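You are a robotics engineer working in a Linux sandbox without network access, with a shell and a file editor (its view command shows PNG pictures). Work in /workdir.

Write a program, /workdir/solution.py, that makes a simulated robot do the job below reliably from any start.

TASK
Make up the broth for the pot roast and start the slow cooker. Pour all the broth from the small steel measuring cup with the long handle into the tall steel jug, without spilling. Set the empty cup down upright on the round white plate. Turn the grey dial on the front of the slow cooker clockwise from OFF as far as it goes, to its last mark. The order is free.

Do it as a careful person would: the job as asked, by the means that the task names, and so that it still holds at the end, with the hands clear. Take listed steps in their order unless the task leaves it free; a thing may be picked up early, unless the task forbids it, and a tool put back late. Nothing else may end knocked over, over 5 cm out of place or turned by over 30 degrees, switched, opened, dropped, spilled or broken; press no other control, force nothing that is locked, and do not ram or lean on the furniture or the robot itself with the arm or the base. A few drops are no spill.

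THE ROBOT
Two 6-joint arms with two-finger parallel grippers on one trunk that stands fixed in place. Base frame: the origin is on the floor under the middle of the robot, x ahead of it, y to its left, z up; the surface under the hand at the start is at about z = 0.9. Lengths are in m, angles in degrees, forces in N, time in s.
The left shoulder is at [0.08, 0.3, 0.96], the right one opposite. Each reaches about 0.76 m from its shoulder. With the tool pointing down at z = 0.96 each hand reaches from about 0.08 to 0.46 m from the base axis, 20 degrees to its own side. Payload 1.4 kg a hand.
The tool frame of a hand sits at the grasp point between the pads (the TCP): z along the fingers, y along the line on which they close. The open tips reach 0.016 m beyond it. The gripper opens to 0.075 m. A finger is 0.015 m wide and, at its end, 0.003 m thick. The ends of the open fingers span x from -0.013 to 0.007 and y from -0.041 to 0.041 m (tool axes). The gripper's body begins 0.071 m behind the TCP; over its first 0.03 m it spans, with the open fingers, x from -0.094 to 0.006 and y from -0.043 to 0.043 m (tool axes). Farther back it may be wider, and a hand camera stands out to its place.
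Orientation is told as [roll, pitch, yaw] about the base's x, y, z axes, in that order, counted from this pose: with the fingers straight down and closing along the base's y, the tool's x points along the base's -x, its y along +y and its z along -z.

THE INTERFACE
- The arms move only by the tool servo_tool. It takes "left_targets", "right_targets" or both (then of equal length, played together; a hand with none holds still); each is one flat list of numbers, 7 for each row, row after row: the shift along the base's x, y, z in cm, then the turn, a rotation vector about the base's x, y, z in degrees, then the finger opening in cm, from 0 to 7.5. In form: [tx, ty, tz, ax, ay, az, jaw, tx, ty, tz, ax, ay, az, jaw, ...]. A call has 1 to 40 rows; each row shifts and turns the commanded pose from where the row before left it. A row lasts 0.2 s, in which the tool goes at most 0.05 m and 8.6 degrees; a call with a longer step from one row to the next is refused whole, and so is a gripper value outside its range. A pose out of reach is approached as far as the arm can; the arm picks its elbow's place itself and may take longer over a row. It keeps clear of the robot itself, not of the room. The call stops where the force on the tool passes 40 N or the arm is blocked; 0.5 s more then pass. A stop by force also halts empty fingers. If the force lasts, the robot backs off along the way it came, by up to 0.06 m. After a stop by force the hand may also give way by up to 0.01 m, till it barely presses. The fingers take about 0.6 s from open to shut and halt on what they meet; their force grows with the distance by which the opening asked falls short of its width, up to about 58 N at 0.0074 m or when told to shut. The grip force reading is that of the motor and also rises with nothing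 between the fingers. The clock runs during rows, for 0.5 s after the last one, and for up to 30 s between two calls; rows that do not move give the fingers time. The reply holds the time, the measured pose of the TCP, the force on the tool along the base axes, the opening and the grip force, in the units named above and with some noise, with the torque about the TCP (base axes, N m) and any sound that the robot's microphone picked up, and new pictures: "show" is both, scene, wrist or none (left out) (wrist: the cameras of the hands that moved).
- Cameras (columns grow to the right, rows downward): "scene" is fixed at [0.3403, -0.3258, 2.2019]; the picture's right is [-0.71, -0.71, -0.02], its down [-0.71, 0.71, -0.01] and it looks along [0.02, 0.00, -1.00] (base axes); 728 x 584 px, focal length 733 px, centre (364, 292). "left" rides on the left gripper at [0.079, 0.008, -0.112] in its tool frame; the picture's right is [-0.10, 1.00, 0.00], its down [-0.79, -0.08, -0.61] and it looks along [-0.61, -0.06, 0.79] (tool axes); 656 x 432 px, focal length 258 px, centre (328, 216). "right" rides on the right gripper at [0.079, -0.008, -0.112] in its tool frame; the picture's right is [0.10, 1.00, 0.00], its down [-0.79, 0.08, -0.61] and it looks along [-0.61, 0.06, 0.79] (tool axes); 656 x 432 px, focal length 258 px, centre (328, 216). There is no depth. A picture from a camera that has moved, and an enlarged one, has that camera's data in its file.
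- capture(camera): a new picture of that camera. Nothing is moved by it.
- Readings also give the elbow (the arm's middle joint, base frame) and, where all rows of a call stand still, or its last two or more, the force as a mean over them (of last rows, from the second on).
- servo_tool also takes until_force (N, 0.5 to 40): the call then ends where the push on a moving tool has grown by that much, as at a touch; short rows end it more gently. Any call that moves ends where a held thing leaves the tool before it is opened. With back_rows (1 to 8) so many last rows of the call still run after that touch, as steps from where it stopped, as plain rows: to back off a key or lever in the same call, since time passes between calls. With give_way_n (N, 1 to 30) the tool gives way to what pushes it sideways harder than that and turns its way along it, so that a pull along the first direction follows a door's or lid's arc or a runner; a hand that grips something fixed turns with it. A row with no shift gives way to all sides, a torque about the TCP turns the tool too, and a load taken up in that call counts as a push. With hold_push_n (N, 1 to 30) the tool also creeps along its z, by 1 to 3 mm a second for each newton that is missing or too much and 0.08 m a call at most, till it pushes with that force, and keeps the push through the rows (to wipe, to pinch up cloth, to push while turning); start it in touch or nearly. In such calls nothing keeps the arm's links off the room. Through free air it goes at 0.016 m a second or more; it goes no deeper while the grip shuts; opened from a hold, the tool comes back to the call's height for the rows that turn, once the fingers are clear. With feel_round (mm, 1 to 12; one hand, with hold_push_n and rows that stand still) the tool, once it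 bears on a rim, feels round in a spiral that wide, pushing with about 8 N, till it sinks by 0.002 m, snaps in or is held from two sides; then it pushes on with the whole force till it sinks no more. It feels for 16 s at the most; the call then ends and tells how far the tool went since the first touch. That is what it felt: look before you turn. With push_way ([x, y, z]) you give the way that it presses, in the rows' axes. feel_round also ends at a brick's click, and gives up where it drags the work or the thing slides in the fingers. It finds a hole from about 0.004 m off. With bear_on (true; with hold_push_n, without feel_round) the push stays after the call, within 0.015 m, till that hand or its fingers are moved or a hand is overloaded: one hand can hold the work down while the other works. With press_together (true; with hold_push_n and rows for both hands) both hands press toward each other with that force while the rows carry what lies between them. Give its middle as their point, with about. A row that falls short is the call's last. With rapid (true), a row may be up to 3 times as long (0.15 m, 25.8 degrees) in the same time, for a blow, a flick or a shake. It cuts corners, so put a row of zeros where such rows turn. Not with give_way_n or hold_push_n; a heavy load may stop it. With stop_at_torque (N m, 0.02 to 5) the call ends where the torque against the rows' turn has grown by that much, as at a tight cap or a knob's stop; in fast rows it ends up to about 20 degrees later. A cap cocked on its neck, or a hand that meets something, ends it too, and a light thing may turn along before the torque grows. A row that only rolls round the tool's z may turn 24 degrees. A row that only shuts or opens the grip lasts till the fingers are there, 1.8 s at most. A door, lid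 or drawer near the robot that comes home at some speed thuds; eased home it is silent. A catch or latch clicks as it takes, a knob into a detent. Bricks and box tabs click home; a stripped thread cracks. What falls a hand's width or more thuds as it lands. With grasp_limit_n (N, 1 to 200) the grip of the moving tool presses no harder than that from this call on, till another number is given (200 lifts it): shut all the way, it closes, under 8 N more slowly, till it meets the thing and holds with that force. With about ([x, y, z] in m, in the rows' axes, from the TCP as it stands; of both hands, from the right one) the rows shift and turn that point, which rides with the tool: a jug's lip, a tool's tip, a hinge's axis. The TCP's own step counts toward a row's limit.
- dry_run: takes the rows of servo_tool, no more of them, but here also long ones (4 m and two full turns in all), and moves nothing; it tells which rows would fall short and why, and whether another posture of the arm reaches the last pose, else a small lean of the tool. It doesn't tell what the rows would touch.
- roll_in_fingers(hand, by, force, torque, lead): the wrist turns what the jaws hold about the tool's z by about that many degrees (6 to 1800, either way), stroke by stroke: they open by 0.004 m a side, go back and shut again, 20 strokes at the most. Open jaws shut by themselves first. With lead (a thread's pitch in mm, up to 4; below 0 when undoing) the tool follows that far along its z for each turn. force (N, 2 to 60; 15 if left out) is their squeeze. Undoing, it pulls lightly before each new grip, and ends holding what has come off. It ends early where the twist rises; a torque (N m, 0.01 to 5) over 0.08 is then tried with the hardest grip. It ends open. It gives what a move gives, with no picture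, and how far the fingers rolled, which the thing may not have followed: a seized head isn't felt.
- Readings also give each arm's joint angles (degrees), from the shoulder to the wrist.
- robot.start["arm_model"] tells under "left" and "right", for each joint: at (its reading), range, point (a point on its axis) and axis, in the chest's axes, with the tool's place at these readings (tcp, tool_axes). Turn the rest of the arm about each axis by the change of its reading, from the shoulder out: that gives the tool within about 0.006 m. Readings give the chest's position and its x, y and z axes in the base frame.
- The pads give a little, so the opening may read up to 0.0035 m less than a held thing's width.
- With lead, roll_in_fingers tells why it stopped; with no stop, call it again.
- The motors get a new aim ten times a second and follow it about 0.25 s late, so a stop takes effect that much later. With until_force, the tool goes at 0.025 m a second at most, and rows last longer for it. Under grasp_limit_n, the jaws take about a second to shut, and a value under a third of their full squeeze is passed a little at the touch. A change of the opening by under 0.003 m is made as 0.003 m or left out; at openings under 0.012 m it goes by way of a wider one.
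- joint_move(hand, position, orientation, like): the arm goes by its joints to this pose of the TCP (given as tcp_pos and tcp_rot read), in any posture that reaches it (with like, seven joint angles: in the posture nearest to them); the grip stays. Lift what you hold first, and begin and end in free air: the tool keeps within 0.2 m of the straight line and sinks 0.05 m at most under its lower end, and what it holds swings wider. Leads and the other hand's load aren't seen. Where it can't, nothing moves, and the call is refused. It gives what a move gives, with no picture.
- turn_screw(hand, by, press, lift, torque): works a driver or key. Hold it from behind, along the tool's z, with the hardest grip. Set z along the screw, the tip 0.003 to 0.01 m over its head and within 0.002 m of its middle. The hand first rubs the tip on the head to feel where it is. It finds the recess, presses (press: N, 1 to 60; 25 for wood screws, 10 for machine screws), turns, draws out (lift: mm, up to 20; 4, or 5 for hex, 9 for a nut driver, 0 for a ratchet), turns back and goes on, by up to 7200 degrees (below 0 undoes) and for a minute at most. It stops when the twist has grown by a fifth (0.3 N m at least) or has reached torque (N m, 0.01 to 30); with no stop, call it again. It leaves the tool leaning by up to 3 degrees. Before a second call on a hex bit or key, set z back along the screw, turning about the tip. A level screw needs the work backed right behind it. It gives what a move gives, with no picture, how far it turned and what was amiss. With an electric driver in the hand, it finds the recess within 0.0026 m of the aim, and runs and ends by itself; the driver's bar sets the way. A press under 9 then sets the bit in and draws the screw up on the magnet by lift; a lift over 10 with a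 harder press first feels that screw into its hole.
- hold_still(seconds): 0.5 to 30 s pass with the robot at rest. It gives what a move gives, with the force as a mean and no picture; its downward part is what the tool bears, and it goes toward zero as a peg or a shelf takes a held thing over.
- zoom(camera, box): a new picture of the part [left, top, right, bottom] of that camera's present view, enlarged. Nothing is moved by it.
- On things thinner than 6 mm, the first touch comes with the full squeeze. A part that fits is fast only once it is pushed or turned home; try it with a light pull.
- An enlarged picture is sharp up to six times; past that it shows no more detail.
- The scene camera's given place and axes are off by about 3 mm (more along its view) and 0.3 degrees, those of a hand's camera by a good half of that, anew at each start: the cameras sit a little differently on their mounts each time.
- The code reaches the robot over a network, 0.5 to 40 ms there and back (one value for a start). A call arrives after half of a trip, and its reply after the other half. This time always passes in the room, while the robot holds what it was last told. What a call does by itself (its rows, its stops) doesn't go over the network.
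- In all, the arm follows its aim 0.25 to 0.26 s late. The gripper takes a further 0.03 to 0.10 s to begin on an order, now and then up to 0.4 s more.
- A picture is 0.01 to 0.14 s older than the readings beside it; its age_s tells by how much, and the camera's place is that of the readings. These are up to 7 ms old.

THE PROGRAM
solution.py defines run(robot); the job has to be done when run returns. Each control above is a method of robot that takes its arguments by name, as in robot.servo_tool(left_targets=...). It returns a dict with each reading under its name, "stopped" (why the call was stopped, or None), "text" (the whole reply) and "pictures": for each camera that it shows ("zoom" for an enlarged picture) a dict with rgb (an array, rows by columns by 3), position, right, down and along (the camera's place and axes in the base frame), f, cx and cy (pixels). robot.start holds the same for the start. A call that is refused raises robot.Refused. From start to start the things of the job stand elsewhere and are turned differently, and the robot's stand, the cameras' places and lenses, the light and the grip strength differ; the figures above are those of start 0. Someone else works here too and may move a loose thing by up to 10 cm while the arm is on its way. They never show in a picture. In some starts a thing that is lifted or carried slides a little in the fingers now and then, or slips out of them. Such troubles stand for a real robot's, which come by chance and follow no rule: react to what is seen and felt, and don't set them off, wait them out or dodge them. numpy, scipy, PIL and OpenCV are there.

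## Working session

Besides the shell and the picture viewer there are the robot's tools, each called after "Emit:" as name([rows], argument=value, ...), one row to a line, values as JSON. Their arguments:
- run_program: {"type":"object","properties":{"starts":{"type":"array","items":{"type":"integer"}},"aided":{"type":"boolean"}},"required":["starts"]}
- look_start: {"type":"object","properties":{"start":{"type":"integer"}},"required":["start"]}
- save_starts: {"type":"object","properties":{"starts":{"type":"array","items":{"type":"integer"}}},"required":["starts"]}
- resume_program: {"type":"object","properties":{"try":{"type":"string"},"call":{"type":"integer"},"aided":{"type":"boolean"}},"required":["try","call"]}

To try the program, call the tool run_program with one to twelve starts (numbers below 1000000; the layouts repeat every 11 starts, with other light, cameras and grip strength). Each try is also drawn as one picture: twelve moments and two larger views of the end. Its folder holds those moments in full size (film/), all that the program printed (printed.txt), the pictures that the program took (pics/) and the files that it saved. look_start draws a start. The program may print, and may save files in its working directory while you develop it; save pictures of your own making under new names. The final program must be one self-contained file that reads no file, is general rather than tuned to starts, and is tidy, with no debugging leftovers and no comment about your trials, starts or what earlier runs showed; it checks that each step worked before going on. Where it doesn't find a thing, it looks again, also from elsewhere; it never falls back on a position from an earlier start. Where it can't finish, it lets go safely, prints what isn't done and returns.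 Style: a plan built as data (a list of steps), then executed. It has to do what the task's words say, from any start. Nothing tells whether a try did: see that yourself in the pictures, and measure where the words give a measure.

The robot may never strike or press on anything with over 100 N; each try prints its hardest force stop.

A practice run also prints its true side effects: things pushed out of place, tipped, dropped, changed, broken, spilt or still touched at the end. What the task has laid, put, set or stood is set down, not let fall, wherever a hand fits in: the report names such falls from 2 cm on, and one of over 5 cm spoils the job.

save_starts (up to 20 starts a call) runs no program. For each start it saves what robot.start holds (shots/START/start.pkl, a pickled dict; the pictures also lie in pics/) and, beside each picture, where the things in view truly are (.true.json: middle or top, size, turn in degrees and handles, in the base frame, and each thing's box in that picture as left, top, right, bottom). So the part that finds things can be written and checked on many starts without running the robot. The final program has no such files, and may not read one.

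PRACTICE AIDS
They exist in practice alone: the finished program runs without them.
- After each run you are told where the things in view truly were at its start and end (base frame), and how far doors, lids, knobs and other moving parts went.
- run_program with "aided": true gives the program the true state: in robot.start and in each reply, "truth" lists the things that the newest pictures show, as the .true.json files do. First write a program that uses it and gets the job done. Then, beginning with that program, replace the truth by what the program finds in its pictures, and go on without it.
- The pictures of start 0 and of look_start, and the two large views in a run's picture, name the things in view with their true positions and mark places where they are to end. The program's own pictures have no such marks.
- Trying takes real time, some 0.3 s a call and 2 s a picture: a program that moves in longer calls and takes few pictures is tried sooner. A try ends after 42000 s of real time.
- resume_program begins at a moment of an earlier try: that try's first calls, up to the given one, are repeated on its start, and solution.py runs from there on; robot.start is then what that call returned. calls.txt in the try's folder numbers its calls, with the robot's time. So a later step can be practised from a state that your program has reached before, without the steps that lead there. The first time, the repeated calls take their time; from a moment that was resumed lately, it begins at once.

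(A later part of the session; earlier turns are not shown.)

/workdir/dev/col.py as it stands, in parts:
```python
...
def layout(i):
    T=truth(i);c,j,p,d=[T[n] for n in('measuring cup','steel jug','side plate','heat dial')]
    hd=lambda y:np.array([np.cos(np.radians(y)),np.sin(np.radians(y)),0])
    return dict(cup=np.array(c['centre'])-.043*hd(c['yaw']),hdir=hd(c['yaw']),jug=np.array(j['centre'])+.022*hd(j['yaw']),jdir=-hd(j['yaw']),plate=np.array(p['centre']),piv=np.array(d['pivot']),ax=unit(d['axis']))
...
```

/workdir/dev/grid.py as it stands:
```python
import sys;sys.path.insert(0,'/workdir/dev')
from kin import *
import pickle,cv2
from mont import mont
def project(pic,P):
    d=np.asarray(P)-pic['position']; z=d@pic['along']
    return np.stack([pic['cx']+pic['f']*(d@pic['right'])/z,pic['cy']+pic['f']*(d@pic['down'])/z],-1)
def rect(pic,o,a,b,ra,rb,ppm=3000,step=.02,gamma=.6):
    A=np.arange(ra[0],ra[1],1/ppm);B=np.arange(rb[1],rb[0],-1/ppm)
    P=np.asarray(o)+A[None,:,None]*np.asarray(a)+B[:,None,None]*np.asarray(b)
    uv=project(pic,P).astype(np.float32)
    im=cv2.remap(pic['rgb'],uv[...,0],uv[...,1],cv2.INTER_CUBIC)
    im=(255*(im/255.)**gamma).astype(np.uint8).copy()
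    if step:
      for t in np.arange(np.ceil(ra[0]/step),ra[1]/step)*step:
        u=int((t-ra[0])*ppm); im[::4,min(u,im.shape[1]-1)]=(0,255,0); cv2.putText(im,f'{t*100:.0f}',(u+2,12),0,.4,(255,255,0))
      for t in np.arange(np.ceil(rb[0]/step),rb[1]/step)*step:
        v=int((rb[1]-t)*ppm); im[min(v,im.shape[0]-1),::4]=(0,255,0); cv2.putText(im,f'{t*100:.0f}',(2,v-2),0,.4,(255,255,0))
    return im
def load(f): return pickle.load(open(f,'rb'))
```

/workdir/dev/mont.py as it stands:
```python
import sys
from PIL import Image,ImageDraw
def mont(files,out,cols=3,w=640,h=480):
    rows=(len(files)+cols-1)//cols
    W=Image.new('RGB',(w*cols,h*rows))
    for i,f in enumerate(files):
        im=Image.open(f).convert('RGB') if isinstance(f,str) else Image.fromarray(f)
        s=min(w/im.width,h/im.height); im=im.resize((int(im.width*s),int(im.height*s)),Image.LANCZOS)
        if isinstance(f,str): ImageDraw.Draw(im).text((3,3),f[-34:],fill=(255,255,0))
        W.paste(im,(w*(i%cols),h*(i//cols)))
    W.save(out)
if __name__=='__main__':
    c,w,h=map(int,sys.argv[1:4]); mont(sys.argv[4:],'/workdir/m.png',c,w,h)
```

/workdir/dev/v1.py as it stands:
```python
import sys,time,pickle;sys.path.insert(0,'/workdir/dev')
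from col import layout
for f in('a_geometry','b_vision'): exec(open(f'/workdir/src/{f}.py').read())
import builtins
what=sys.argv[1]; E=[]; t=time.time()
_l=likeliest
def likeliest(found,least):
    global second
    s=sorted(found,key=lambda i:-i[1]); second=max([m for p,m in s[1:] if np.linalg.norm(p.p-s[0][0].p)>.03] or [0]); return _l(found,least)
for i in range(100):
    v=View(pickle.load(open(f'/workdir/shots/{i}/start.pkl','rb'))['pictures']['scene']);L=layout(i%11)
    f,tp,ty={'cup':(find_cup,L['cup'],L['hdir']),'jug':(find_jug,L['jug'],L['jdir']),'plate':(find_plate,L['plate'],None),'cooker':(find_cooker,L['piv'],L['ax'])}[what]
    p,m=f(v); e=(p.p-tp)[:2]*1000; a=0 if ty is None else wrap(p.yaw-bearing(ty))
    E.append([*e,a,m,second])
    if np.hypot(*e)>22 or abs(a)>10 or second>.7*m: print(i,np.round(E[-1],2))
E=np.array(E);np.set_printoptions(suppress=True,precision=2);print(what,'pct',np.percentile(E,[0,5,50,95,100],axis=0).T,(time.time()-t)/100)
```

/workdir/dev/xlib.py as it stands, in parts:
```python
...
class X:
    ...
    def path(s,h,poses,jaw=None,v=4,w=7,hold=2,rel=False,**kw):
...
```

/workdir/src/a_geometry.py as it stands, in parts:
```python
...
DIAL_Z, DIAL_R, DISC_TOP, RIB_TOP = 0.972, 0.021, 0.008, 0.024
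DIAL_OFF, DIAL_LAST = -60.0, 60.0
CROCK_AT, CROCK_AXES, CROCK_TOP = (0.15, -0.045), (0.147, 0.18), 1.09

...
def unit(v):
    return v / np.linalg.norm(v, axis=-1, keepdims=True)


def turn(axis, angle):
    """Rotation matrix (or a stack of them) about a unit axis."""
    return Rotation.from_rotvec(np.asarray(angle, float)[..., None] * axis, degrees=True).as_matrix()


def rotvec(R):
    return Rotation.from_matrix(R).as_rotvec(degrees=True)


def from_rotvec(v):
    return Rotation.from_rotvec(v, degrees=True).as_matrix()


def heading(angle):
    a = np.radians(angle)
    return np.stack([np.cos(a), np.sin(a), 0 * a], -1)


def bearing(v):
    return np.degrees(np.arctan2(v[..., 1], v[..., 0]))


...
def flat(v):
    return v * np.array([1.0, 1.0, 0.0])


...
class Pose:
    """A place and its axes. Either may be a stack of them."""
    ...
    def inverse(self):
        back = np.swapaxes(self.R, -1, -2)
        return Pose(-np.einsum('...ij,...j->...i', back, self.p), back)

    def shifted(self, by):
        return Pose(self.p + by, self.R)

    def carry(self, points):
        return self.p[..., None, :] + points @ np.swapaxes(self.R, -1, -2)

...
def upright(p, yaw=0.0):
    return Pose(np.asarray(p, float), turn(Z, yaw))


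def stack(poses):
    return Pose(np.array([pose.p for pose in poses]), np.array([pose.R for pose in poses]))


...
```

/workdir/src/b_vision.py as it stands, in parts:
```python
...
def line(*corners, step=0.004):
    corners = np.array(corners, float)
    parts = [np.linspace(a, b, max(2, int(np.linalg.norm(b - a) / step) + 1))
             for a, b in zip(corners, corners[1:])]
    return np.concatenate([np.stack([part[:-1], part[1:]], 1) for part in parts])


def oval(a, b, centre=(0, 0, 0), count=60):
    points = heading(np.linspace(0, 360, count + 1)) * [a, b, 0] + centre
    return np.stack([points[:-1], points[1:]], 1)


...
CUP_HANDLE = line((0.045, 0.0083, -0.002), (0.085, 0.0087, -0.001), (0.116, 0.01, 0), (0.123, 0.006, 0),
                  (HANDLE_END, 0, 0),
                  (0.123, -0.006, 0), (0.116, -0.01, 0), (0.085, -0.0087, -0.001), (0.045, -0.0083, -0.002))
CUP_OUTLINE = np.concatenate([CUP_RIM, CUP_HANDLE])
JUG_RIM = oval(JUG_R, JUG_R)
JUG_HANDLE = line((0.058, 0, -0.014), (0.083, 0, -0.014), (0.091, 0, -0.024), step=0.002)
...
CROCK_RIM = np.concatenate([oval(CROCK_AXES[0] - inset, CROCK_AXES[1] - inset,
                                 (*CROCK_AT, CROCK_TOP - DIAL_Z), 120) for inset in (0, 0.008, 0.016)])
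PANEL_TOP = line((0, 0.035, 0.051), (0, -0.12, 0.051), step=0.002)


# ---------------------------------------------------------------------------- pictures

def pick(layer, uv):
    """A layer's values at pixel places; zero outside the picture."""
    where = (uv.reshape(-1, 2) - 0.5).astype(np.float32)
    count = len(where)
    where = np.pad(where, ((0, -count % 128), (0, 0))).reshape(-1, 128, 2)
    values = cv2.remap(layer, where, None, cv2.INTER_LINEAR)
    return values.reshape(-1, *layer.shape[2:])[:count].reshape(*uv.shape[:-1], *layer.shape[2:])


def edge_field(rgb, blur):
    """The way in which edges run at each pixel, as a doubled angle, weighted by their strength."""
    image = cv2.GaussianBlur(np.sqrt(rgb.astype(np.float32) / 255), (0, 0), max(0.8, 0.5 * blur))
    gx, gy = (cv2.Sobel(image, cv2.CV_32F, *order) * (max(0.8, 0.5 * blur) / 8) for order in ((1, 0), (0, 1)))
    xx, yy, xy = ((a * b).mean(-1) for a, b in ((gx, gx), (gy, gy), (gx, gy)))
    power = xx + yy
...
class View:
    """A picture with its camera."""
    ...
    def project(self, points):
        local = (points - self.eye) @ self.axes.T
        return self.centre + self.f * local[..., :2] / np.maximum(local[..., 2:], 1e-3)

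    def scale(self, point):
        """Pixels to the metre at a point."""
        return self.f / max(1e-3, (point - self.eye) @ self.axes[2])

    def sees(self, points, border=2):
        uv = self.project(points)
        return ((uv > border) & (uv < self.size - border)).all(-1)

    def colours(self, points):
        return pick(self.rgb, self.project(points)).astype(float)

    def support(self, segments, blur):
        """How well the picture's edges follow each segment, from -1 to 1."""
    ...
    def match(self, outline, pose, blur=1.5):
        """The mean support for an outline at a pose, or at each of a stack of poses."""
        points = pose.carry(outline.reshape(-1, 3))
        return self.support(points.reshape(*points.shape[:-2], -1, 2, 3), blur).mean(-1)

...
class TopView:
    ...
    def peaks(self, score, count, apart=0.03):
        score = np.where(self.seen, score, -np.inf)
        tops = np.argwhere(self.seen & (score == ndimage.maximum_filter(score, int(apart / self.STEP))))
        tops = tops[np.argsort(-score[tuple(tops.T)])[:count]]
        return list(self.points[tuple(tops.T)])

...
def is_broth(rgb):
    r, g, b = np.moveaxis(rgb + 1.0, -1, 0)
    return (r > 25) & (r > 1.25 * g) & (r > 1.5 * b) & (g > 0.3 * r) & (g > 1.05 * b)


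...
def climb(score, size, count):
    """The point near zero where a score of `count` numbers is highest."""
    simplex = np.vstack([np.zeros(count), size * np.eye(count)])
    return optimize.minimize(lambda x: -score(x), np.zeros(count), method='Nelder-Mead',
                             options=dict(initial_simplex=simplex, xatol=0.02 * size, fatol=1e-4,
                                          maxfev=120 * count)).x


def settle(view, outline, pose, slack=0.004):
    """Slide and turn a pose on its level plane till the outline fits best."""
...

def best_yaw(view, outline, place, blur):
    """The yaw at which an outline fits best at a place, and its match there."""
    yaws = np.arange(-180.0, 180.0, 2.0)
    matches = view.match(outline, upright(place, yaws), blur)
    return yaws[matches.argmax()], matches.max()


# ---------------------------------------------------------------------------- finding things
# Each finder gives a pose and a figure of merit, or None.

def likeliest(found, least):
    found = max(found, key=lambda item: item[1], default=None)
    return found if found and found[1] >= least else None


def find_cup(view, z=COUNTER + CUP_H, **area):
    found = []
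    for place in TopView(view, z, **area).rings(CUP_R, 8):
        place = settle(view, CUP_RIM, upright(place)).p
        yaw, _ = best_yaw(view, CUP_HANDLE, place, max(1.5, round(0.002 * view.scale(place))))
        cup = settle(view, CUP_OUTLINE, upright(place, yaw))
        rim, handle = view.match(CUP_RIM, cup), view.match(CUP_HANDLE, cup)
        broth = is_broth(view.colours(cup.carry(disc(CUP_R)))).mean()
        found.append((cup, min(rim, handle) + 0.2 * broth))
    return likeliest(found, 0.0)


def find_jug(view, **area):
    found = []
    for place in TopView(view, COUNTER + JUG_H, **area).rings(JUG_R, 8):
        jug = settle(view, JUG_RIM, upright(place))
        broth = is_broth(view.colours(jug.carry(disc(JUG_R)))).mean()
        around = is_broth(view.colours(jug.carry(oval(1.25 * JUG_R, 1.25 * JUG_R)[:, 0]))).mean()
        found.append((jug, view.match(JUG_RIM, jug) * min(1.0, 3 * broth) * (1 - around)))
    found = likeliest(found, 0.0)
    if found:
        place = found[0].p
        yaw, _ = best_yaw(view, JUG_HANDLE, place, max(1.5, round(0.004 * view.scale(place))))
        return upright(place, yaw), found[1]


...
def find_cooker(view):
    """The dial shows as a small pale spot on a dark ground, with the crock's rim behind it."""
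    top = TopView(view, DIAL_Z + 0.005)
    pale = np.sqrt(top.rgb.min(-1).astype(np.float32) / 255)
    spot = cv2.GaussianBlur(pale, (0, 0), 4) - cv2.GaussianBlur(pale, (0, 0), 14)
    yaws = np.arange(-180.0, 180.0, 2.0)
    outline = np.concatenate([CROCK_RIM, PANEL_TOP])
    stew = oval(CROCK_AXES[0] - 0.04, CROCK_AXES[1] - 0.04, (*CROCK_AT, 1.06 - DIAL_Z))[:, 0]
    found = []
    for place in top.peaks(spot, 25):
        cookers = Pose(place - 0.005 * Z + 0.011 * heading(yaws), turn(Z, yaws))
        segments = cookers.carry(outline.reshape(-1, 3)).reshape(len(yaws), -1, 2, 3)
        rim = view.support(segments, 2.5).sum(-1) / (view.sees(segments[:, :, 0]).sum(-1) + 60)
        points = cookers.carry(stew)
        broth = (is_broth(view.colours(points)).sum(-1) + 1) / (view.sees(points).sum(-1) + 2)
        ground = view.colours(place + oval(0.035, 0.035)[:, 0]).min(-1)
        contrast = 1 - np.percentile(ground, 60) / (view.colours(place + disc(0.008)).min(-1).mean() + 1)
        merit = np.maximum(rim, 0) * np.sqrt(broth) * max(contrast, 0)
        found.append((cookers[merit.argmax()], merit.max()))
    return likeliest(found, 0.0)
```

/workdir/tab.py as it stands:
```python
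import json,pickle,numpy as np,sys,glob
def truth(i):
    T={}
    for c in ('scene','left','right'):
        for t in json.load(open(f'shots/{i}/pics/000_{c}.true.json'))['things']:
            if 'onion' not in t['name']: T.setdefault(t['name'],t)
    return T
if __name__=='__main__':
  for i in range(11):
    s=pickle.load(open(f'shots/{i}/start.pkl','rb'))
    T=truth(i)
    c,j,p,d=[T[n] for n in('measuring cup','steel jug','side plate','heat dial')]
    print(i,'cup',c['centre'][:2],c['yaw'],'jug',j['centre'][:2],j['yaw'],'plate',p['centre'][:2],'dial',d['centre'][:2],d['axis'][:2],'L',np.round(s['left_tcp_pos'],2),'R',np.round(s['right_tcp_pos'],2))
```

```bash
cd /workdir; cat > dev/v2.py <<'E'
import sys,time,pickle;sys.path.insert(0,'/workdir/dev')
from col import layout
from grid import rect,load,mont
for f in('a_geometry','b_vision'): exec(open(f'/workdir/src/{f}.py').read())
V=[];ims=[]
for i in range(0,100,2):
    pic=load(f'/workdir/shots/{i}/start.pkl')['pictures']['scene'];v=View(pic);L=layout(i%11)
    j=settle(v,JUG_RIM,upright([*L['jug'][:2],COUNTER+JUG_H]),.008); off=flat(j.p-L['jug'])
    V.append((v,upright(L['piv']+off,bearing(L['ax'])),upright(j.p,bearing(L['jdir'])),pic))
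def sc(x):
    o=oval(x[0],x[1],(x[2],x[3],x[4]-DIAL_Z),120)
    return np.mean([v.support(c.carry(o.reshape(-1,3)).reshape(-1,2,3),1.5).sum()/(v.sees(c.carry(o[:,0])).sum()+20) for v,c,_,_ in V])
for x0 in([.147,.18,.15,-.045,1.09],[.135,.168,.15,-.045,1.09]):
    x0=np.array(x0);x=x0+climb(lambda d:sc(x0+d),.005,5);print(x.round(4),sc(x),[round(sc(x+[d,d,0,0,0]),2) for d in np.arange(-.03,.012,.003)])
for z in(1.09,):
    ims.append(np.mean([rect(pic,[*c.p[:2],z],-c.R[:,1],c.R[:,0],(-.22,.32),(-.08,.32),1600,.02,.8) for v,c,j,pic in V],0).astype(np.uint8))
d=load('/workdir/runs/003_start2/a.pkl');L=layout(2)
ims.append(rect(d['pic'],[*L['jug'][:2],1.027],L['jdir'],Z,(-.07,.13),(-.14,.02),4000,.01,.6))
ims.append(np.mean([rect(pic,j.p-.015*Z,j.R[:,0],j.R[:,1],(-.07,.13),(-.08,.08),4000,.01,.7) for v,c,j,pic in V],0).astype(np.uint8))
mont(ims,'/workdir/m.png',3,660,530)
E
cd dev; python3 v2.py
```

```text
[ 0.1439  0.1726  0.1501 -0.0419  1.0997] 0.4644368758050294 [np.float64(0.19), np.float64(0.21), np.float64(0.23), np.float64(0.29), np.float64(0.38), np.float64(0.39), np.float64(0.36), np.float64(0.35), np.float64(0.34), np.float64(0.4), np.float64(0.46), np.float64(0.39), np.float64(0.26), np.float64(0.17)]
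[ 0.1367  0.1712  0.143  -0.0432  1.0998] 0.4796162697293655 [np.float64(0.17), np.float64(0.21), np.float64(0.24), np.float64(0.31), np.float64(0.37), np.float64(0.34), np.float64(0.31), np.float64(0.31), np.float64(0.32), np.float64(0.41), np.float64(0.48), np.float64(0.4), np.float64(0.26), np.float64(0.18)]
```

View /workdir/m.png

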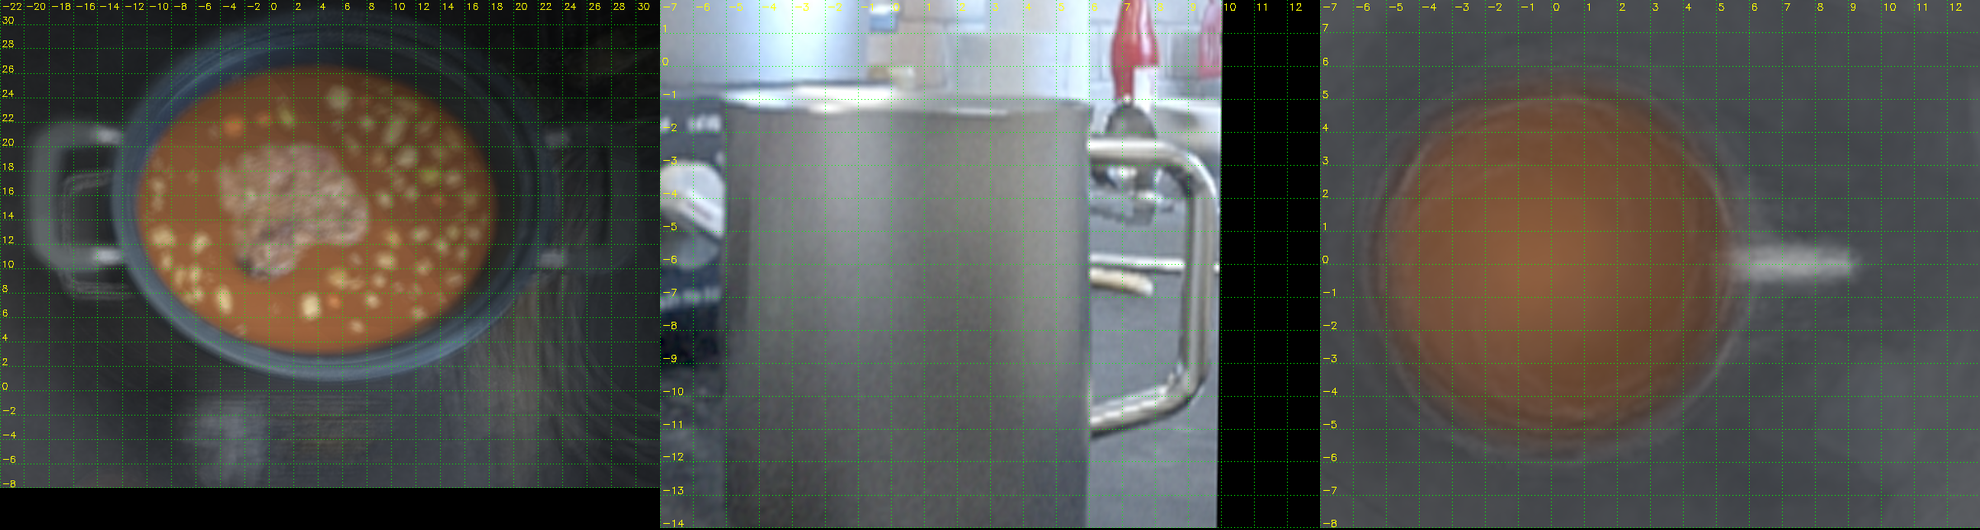

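```bash
cd /workdir; python3 - <<'E'
import re
p='src/a_geometry.py';s=open(p).read()
s=s.replace("(0.15, -0.045), (0.147, 0.18), 1.09","(0.15, -0.042), (0.144, 0.173), 1.1");open(p,'w').write(s)
p='src/b_vision.py';s=open(p).read()
s=s.replace("for inset in (0, 0.008, 0.016)])","for inset in (0, 0.016)])")
s=s.replace("""        yaw, _ = best_yaw(view, JUG_HANDLE, place, max(1.5, round(0.004 * view.scale(place))))
        return upright(place, yaw), found[1]
""","""        jugs = upright(place, YAWS)
        bar = [np.max([view.colours(jugs.carry(JUG_HANDLE[:, 0] + (side + dy) * Y)).mean(-1)
                       for dy in np.linspace(-0.003, 0.003, 7)], 0) for side in (0, -0.012, 0.012)]
        gleam = np.clip(np.log((bar[0] + 10) / (np.maximum(bar[1], bar[2]) + 10)), -0.5, 0.5).mean(-1)
        edges = view.match(JUG_HANDLE, jugs, max(1.5, round(0.003 * view.scale(place))))
        return upright(place, YAWS[ndimage.gaussian_filter1d(gleam + edges, 1, mode='wrap').argmax()]), found[1]
""")
s=s.replace("""def best_yaw(view, outline, place, blur):
    \"\"\"The yaw at which an outline fits best at a place, and its match there.\"\"\"
    yaws = np.arange(-180.0, 180.0, 2.0)
    matches = view.match(outline, upright(place, yaws), blur)
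    return yaws[matches.argmax()], matches.max()


""","")
s=s.replace("""        yaw, _ = best_yaw(view, CUP_HANDLE, place, max(1.5, round(0.002 * view.scale(place))))
        cup = settle(view, CUP_OUTLINE, upright(place, yaw))
""","""        along = view.match(CUP_HANDLE, upright(place, YAWS), max(1.5, round(0.002 * view.scale(place))))
        cup = settle(view, CUP_OUTLINE, upright(place, YAWS[along.argmax()]))
""")
s=s.replace("# Each finder gives a pose and a figure of merit, or None.\n","# Each finder gives a pose and a figure of merit, or None.\n\nYAWS = np.arange(-180.0, 180.0, 2.0)\n\n")
i=s.index("    yaws = np.arange(-180.0, 180.0, 2.0)\n    outline")
s=s[:i]+'''    outline = np.concatenate([CROCK_RIM, PANEL_TOP])
    stew = oval(CROCK_AXES[0] - 0.035, CROCK_AXES[1] - 0.035, (*CROCK_AT, 1.06 - DIAL_Z))[:, 0]
    found = []
    for place in top.peaks(spot, 25):
        inner, ground = (view.colours(place + oval(r, r)[:, 0]).min(-1) for r in (0.007, 0.032))
        contrast = 1 - np.percentile(ground, 75) / (np.percentile(inner, 25) + 1)
        if contrast > 0.25:
            cookers = Pose(place - 0.005 * Z + 0.011 * heading(YAWS), turn(Z, YAWS))
            segments = cookers.carry(outline.reshape(-1, 3)).reshape(len(YAWS), -1, 2, 3)
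            rim = view.support(segments, 2.5).sum(-1) / (view.sees(segments[:, :, 0]).sum(-1) + 40)
            points = cookers.carry(stew)
            broth = (is_broth(view.colours(points)).sum(-1) + 1) / (view.sees(points).sum(-1) + 2)
            merit = rim * np.sqrt(broth) * contrast
            found.append((cookers[merit.argmax()], merit.max()))
    return likeliest(found, 0.0)

'''
open(p,'w').write(s)
E
cd dev; python3 v1.py jug >/tmp/o2 & python3 v1.py cooker >/tmp/o4; wait; cat /tmp/o[24]
```

```text
jug pct [[-11.89  -7.33   0.16   6.13   7.47]
 [-11.14  -4.57   0.45   8.66  10.21]
 [ -5.    -3.     0.5    3.     5.  ]
 [  0.45   0.54   0.63   0.7    0.75]
 [  0.     0.     0.08   0.25   0.29]] 0.2603610420227051
cooker pct [[-13.    -9.    -0.04   5.     7.  ]
 [-17.    -7.    -1.     7.     9.  ]
 [ -2.    -1.05   0.     2.     2.  ]
 [  0.21   0.24   0.3    0.35   0.36]
 [  0.02   0.03   0.09   0.14   0.21]] 0.24164287567138673
```

```bash
cd /workdir; python3 - <<'E'
p='src/b_vision.py';s=open(p).read()
s=s.replace("""PANEL_TOP = line((0, 0.035, 0.051), (0, -0.12, 0.051), step=0.002)
""","""PANEL_TOP = line((0, 0.035, 0.051), (0, -0.12, 0.051), step=0.002)
JUG_OUTLINE = np.concatenate([JUG_RIM, JUG_HANDLE[::3]])


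def on_panel(radius, left, up, out, count):
    return oval(radius, radius, count=count)[..., ::-1] + [-out, left, up]


PANEL = np.concatenate([
    on_panel(DIAL_R, 0, 0, 0.002, 40), on_panel(DIAL_R - 0.001, 0, 0, DISC_TOP, 30),
    on_panel(0.0062, -0.064, -0.009, 0.001, 16), on_panel(0.0062, -0.103, -0.009, 0.001, 16),
    line((0, -0.0475, 0.008), (0, -0.0475, 0.029), (0, -0.118, 0.029), (0, -0.118, 0.008), (0, -0.0475, 0.008),
         step=0.006),
    line((0.002, -0.12, 0.0515), (0.002, 0.035, 0.0515), step=0.008),
    line((0.002, 0.0395, 0.046), (0.002, 0.0395, -0.035), step=0.008)])
POINTER = np.array([(-RIB_TOP, 0, up) for up in np.linspace(0.006, 0.016, 6)])
RIB = np.concatenate([line((-out, side, -0.017), (-out, side, 0.017))
                      for side in (-0.0058, 0.0058) for out in (DISC_TOP, RIB_TOP - 0.002)])
""")
s+='''
def sight(view, outline, thing, tcp, spread=0.036):
    """Where a thing seems to lie for a hand whose readings are off, and how well its outline fits.

    Aiming at this pose takes the real fingers to the real thing.
    """
    right, down, along = unit(np.cross(view.axes[1], thing.p - view.eye)), None, unit(thing.p - view.eye)
    frame = np.array([right, np.cross(along, right), 2.5 * along])
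    pixel = 1 / view.scale(thing.p)

    def moved(start, x):
        return Pose(start.p + x[:3] @ frame, from_rotvec(1200 * x[3:]) @ start.R)

    def merit(pose, blur):
        slip = pose.p + pose.R @ thing.R.T @ (tcp - thing.p) - tcp
        odd = slip @ slip / 0.015 ** 2 + (3 - np.trace(pose.R @ thing.R.T)) / np.radians(5) ** 2
        return view.match(outline, pose, blur) - 0.008 * odd

    coarse = max(2.0, round(0.0018 / pixel))
    sideways = np.arange(-spread, spread + 1e-4, 0.003)
    steps = np.stack(np.meshgrid(sideways, sideways, np.arange(-0.012, 0.0121, 0.004), indexing='ij'), -1)
    scores = view.match(outline, Pose(thing.p + steps @ frame, thing.R), coarse)
    tops = np.argwhere(scores == ndimage.maximum_filter(scores, 3))
    found = []
    for index in tops[np.argsort(-scores[tuple(tops.T)])[:3]]:
        pose = thing.shifted(steps[tuple(index)] @ frame)
        for blur in (coarse, max(1.5, round(0.4 * coarse))):
            pose = moved(pose, climb(lambda x: merit(moved(pose, x), blur), 1.5 * blur * pixel, 6))
        found.append((pose, merit(pose, blur)))
    return likeliest(found, -1)


def dial_angle(view, cooker):
    """The pointer's angle, clockwise from straight up."""
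    angles = np.arange(-90.0, 91.0, 1.0)
    dials = cooker @ Pose(np.zeros(3), turn(X, angles))
    red = 0
    for side in (-0.0008, 0, 0.0008):
        r, g, b = np.moveaxis(view.colours(dials.carry(POINTER + side * Y)) + 10, -1, 0)
        red = red + np.clip(np.log(r / np.maximum(g, b)), 0, 0.6).mean(-1)
    merit = red + view.match(RIB, dials, max(1.5, round(0.0008 * view.scale(cooker.p))))
    return angles[merit.argmax()], merit.max()

'''
s=s.replace("    right, down, along = unit(np.cross(view.axes[1], thing.p - view.eye)), None, unit(thing.p - view.eye)\n","    along = unit(thing.p - view.eye)\n    right = unit(np.cross(view.axes[1], along))\n")
open(p,'w').write(s)
E
cat > dev/ov.py <<'E'
import sys,time,pickle;sys.path.insert(0,'/workdir/dev')
from col import layout
from grid import rect,load,mont
for f in('a_geometry','b_vision'): exec(open(f'/workdir/src/{f}.py').read())
np.set_printoptions(suppress=True,precision=3,linewidth=160)
def draw(v,items,gamma=.7):
    im=(255*(v.rgb/255.)**gamma).astype(np.uint8).copy()
    for o,pose,c in items:
        for a,b in v.project(pose.carry(o.reshape(-1,3))).reshape(-1,2,2)-.5:
            if np.abs(a).max()<5000: cv2.line(im,tuple((a*16).astype(int)),tuple(((.4*a+.6*b)*16).astype(int)),c,1,cv2.LINE_AA,4)
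    return im
E
cat > dev/v3.py <<'E'
from ov import *
ims=[]
for f,l,h,k in [('003_start2/a',2,'left','cup'),('002_start1/c_b',1,'left','cup'),('004_start2/a',2,'right','jug'),('002_start1/d_front',1,'right','d'),('002_start1/d_side',1,'right','d')]+[('004_start2/'+n,2,'right','d') for n in('h','i','k20','l')]:
    d=load(f'/workdir/runs/{f}.pkl');v=View(d['pic']);L=layout(l);tcp=np.array(d['last'][h+'_tcp_pos'])
    o,T={'cup':(CUP_OUTLINE,upright([*L['cup'][:2],.951],bearing(L['hdir']))),'jug':(JUG_OUTLINE,upright([*L['jug'][:2],1.027],bearing(L['jdir']))),'d':(PANEL,upright(L['piv'],bearing(L['ax'])))}[k]
    t=time.time();A,m=sight(v,o,T,tcp)
    it=[(o,A,(0,255,0))]
    if k=='d':
        a=dial_angle(v,A);it.append((RIB,A@Pose(np.zeros(3),turn(X,a[0])),(255,0,255)))
    print(f,round(m,2),'tcp true-read',((T@A.inverse()).carry(tcp[None])[0]-tcp)*1000,'rot',rotvec(T.R@A.R.T).round(1),np.round(a,2) if k=='d' else '',round(time.time()-t,2))
    ims.append(draw(v,it))
mont(ims,'/workdir/m.png',3,656,432)
E
cd dev; python3 v3.py
```

```text
003_start2/a 0.61 tcp true-read [ 4.31  -2.331 -0.798] rot [-0.9 -0.7  0. ]  0.25
002_start1/c_b 0.6 tcp true-read [0.063 6.501 8.858] rot [-1.7  1.2 -0.9]  0.23
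004_start2/a 0.43 tcp true-read [5.598 1.961 4.382] rot [-0.5 -4.3 -1.4]  0.19
002_start1/d_front 0.54 tcp true-read [-5.058 -3.792 -4.473] rot [ 1.8 -3.6 -2.9] [-64.     1.88] 0.3
002_start1/d_side 0.52 tcp true-read [ 9.948 -2.891 15.247] rot [-0.6 -2.  -1.2] [-63.     1.97] 0.3
004_start2/h 0.27 tcp true-read [-3.229  4.714  7.953] rot [-3.9 -6.7  1.5] [-67.     1.64] 0.28
004_start2/i 0.26 tcp true-read [-4.149  5.047 13.835] rot [-3.4 -3.4  3.5] [-62.     1.31] 0.29
004_start2/k20 0.38 tcp true-read [-5.795  0.487  9.833] rot [-4.  -3.   1.3] [-62.     1.82] 0.29
004_start2/l 0.46 tcp true-read [-4.379  0.841 10.184] rot [-4.1 -2.6  0.6] [-61.     1.98] 0.28
```

View /workdir/m.png

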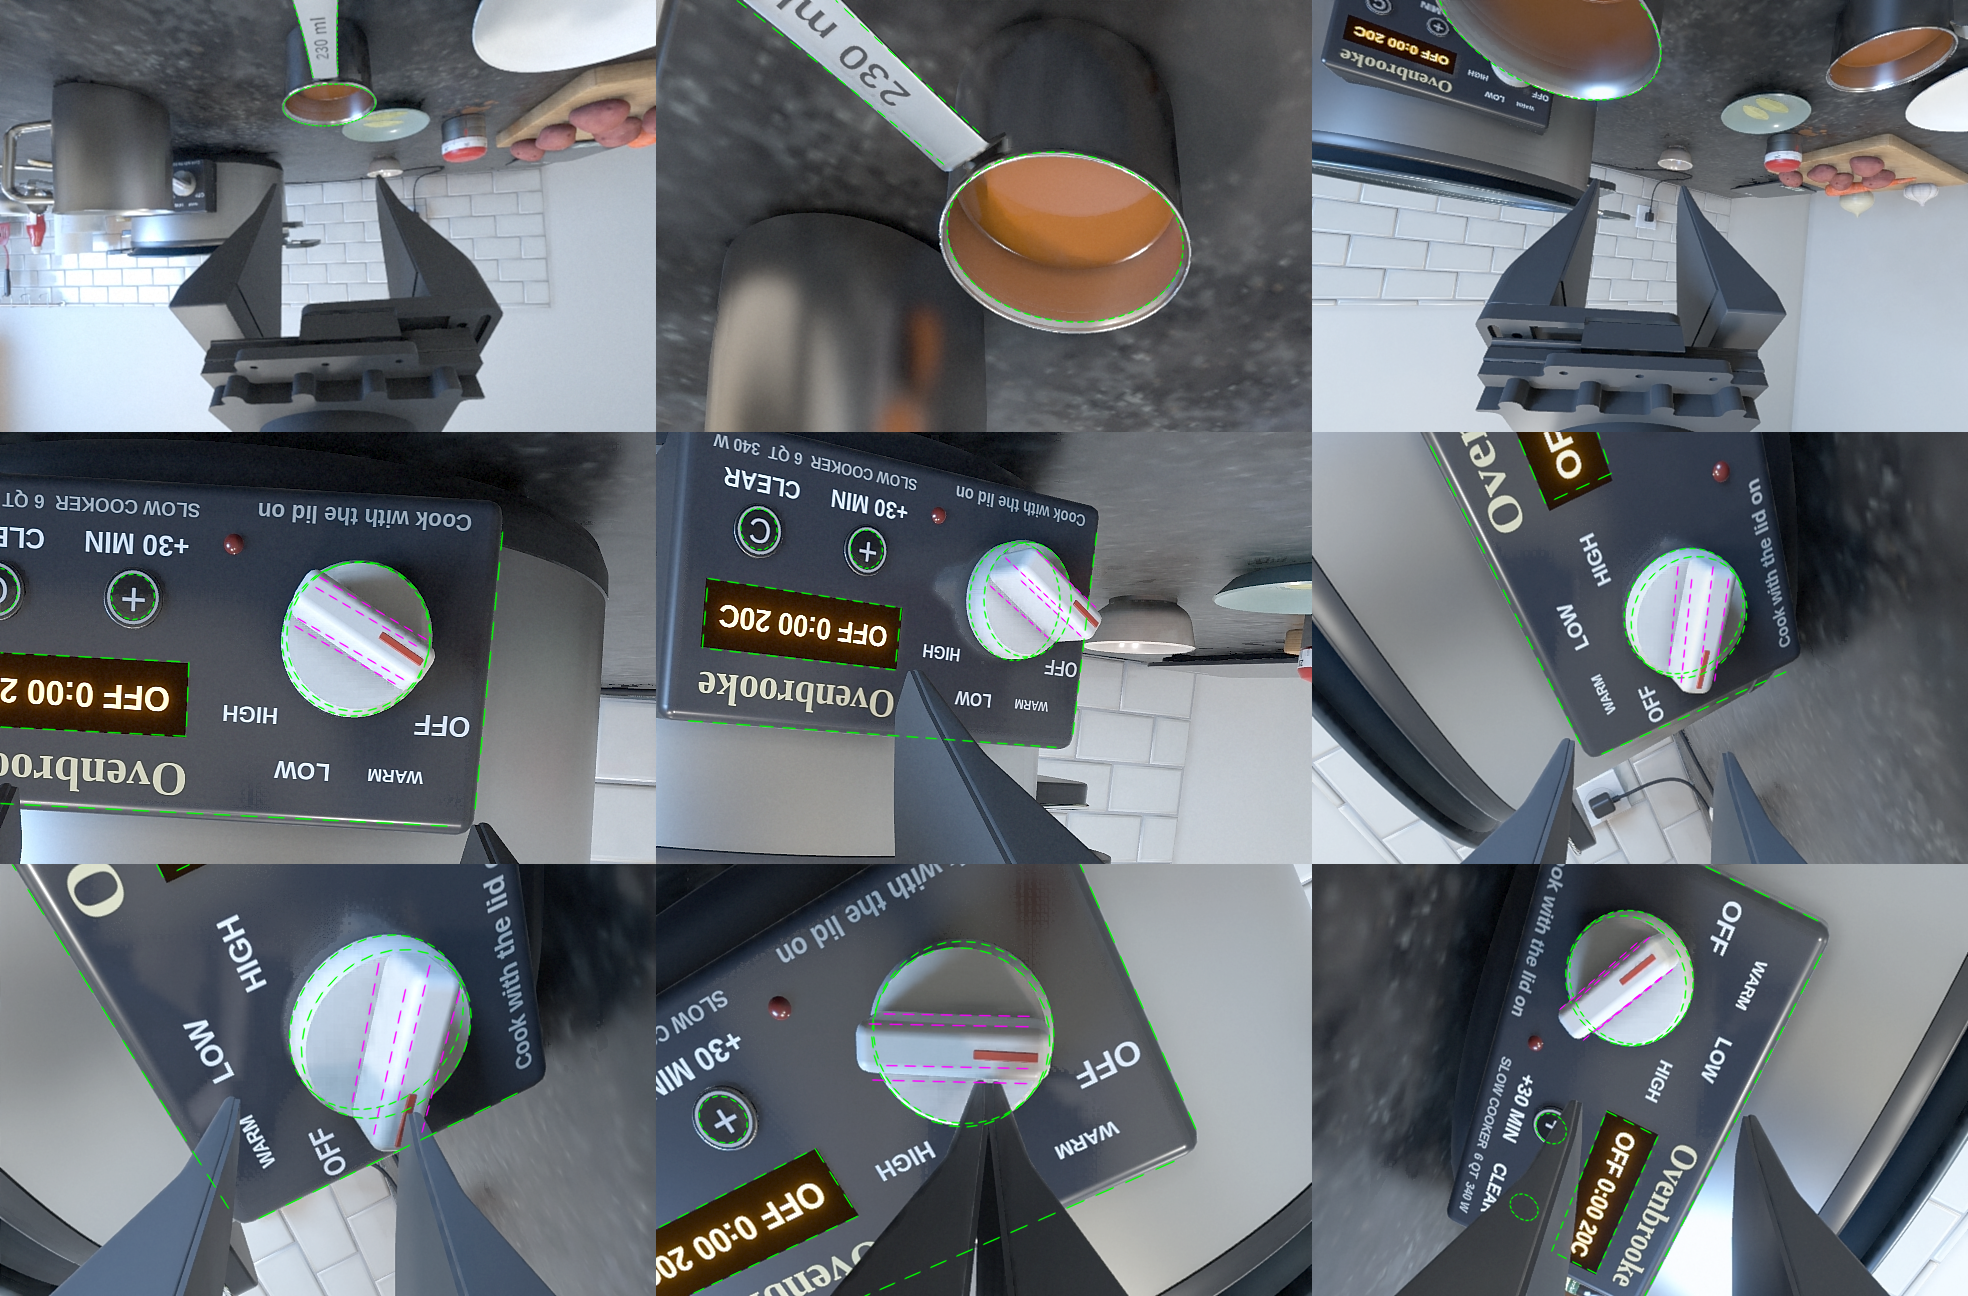

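```bash
cd /workdir; ls; ls src dev runs; cat src/a_geometry.py
```

```text
dev
m.png
m0.png
m1.png
pics
runs
shots
solution.py
src
start0
tab.py
dev:
col.py
e1.py
e2.py
e3.py
grid.py
kin.py
mont.py
ov.py
s1.py
t1.py
t2.py
t3.py
t4.py
v1.py
v2.py
v3.py
xlib.py

runs:
002_start1
003_start2
004_start2

src:
a_geometry.py
b_vision.py
"""Pour the broth into the jug, set the cup on the plate and turn the slow cooker to its last mark.

Things are found by matching their outlines in the pictures. Every move is checked against the
arm's reach and against the things on the counter before it is made. The job itself is the list
PLAN at the end of the file. Lengths are in metres and angles in degrees, in the base frame.
"""
import itertools
from dataclasses import dataclass, replace

import cv2
import numpy as np
from scipy import ndimage, optimize
from scipy.spatial.transform import Rotation

# ---------------------------------------------------------------------------- sizes

COUNTER = 0.9
CUP_R, CUP_H, HANDLE_END = 0.0385, 0.051, 0.125
JUG_R, JUG_H = 0.0525, 0.127
PLATE_R, PLATE_H, PLATE_FLOOR = 0.099, 0.02, 0.006
DIAL_Z, DIAL_R, DISC_TOP, RIB_TOP = 0.972, 0.021, 0.008, 0.024
DIAL_OFF, DIAL_LAST = -60.0, 60.0
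CROCK_AT, CROCK_AXES, CROCK_TOP = (0.15, -0.042), (0.144, 0.173), 1.1

X, Y, Z = np.eye(3)
FINGERS_DOWN = np.diag([-1.0, 1.0, -1.0])


class Trouble(Exception):
    """A step did not work out."""


# ---------------------------------------------------------------------------- geometry

def unit(v):
    return v / np.linalg.norm(v, axis=-1, keepdims=True)


def turn(axis, angle):
    """Rotation matrix (or a stack of them) about a unit axis."""
    return Rotation.from_rotvec(np.asarray(angle, float)[..., None] * axis, degrees=True).as_matrix()


def rotvec(R):
    return Rotation.from_matrix(R).as_rotvec(degrees=True)


def from_rotvec(v):
    return Rotation.from_rotvec(v, degrees=True).as_matrix()


def heading(angle):
    a = np.radians(angle)
    return np.stack([np.cos(a), np.sin(a), 0 * a], -1)


def bearing(v):
    return np.degrees(np.arctan2(v[..., 1], v[..., 0]))


def wrap(angle):
    return (angle + 180.0) % 360.0 - 180.0


def flat(v):
    return v * np.array([1.0, 1.0, 0.0])


def tool_axes(lean, azimuth, roll=0.0):
    """The tool leaning from straight down toward an azimuth, then rolled about its own z."""
    return turn(Z, azimuth) @ turn(Y, -np.asarray(lean, float)) @ FINGERS_DOWN @ turn(Z, roll)


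@dataclass(frozen=True)
class Pose:
    """A place and its axes. Either may be a stack of them."""
    p: np.ndarray
    R: np.ndarray

    def __matmul__(self, other):
        return Pose(self.p + np.einsum('...ij,...j->...i', self.R, other.p), self.R @ other.R)

    def __getitem__(self, index):
        return Pose(self.p[index], self.R[index])

    def inverse(self):
        back = np.swapaxes(self.R, -1, -2)
        return Pose(-np.einsum('...ij,...j->...i', back, self.p), back)

    def shifted(self, by):
        return Pose(self.p + by, self.R)

    def carry(self, points):
        return self.p[..., None, :] + points @ np.swapaxes(self.R, -1, -2)

    @property
    def yaw(self):
        return float(bearing(self.R[:, 0]))


def upright(p, yaw=0.0):
    return Pose(np.asarray(p, float), turn(Z, yaw))


def stack(poses):
    return Pose(np.array([pose.p for pose in poses]), np.array([pose.R for pose in poses]))


def between(a, b, step=0.02, sweep=6.0):
    """Poses along the straight way from a to b, without a itself."""
    spin = rotvec(b.R @ a.R.T)
    count = int(max(1, np.ceil(np.linalg.norm(b.p - a.p) / step), np.ceil(np.linalg.norm(spin) / sweep)))
    return [Pose(a.p + t * (b.p - a.p), from_rotvec(t * spin) @ a.R) for t in np.arange(1, count + 1) / count]
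```

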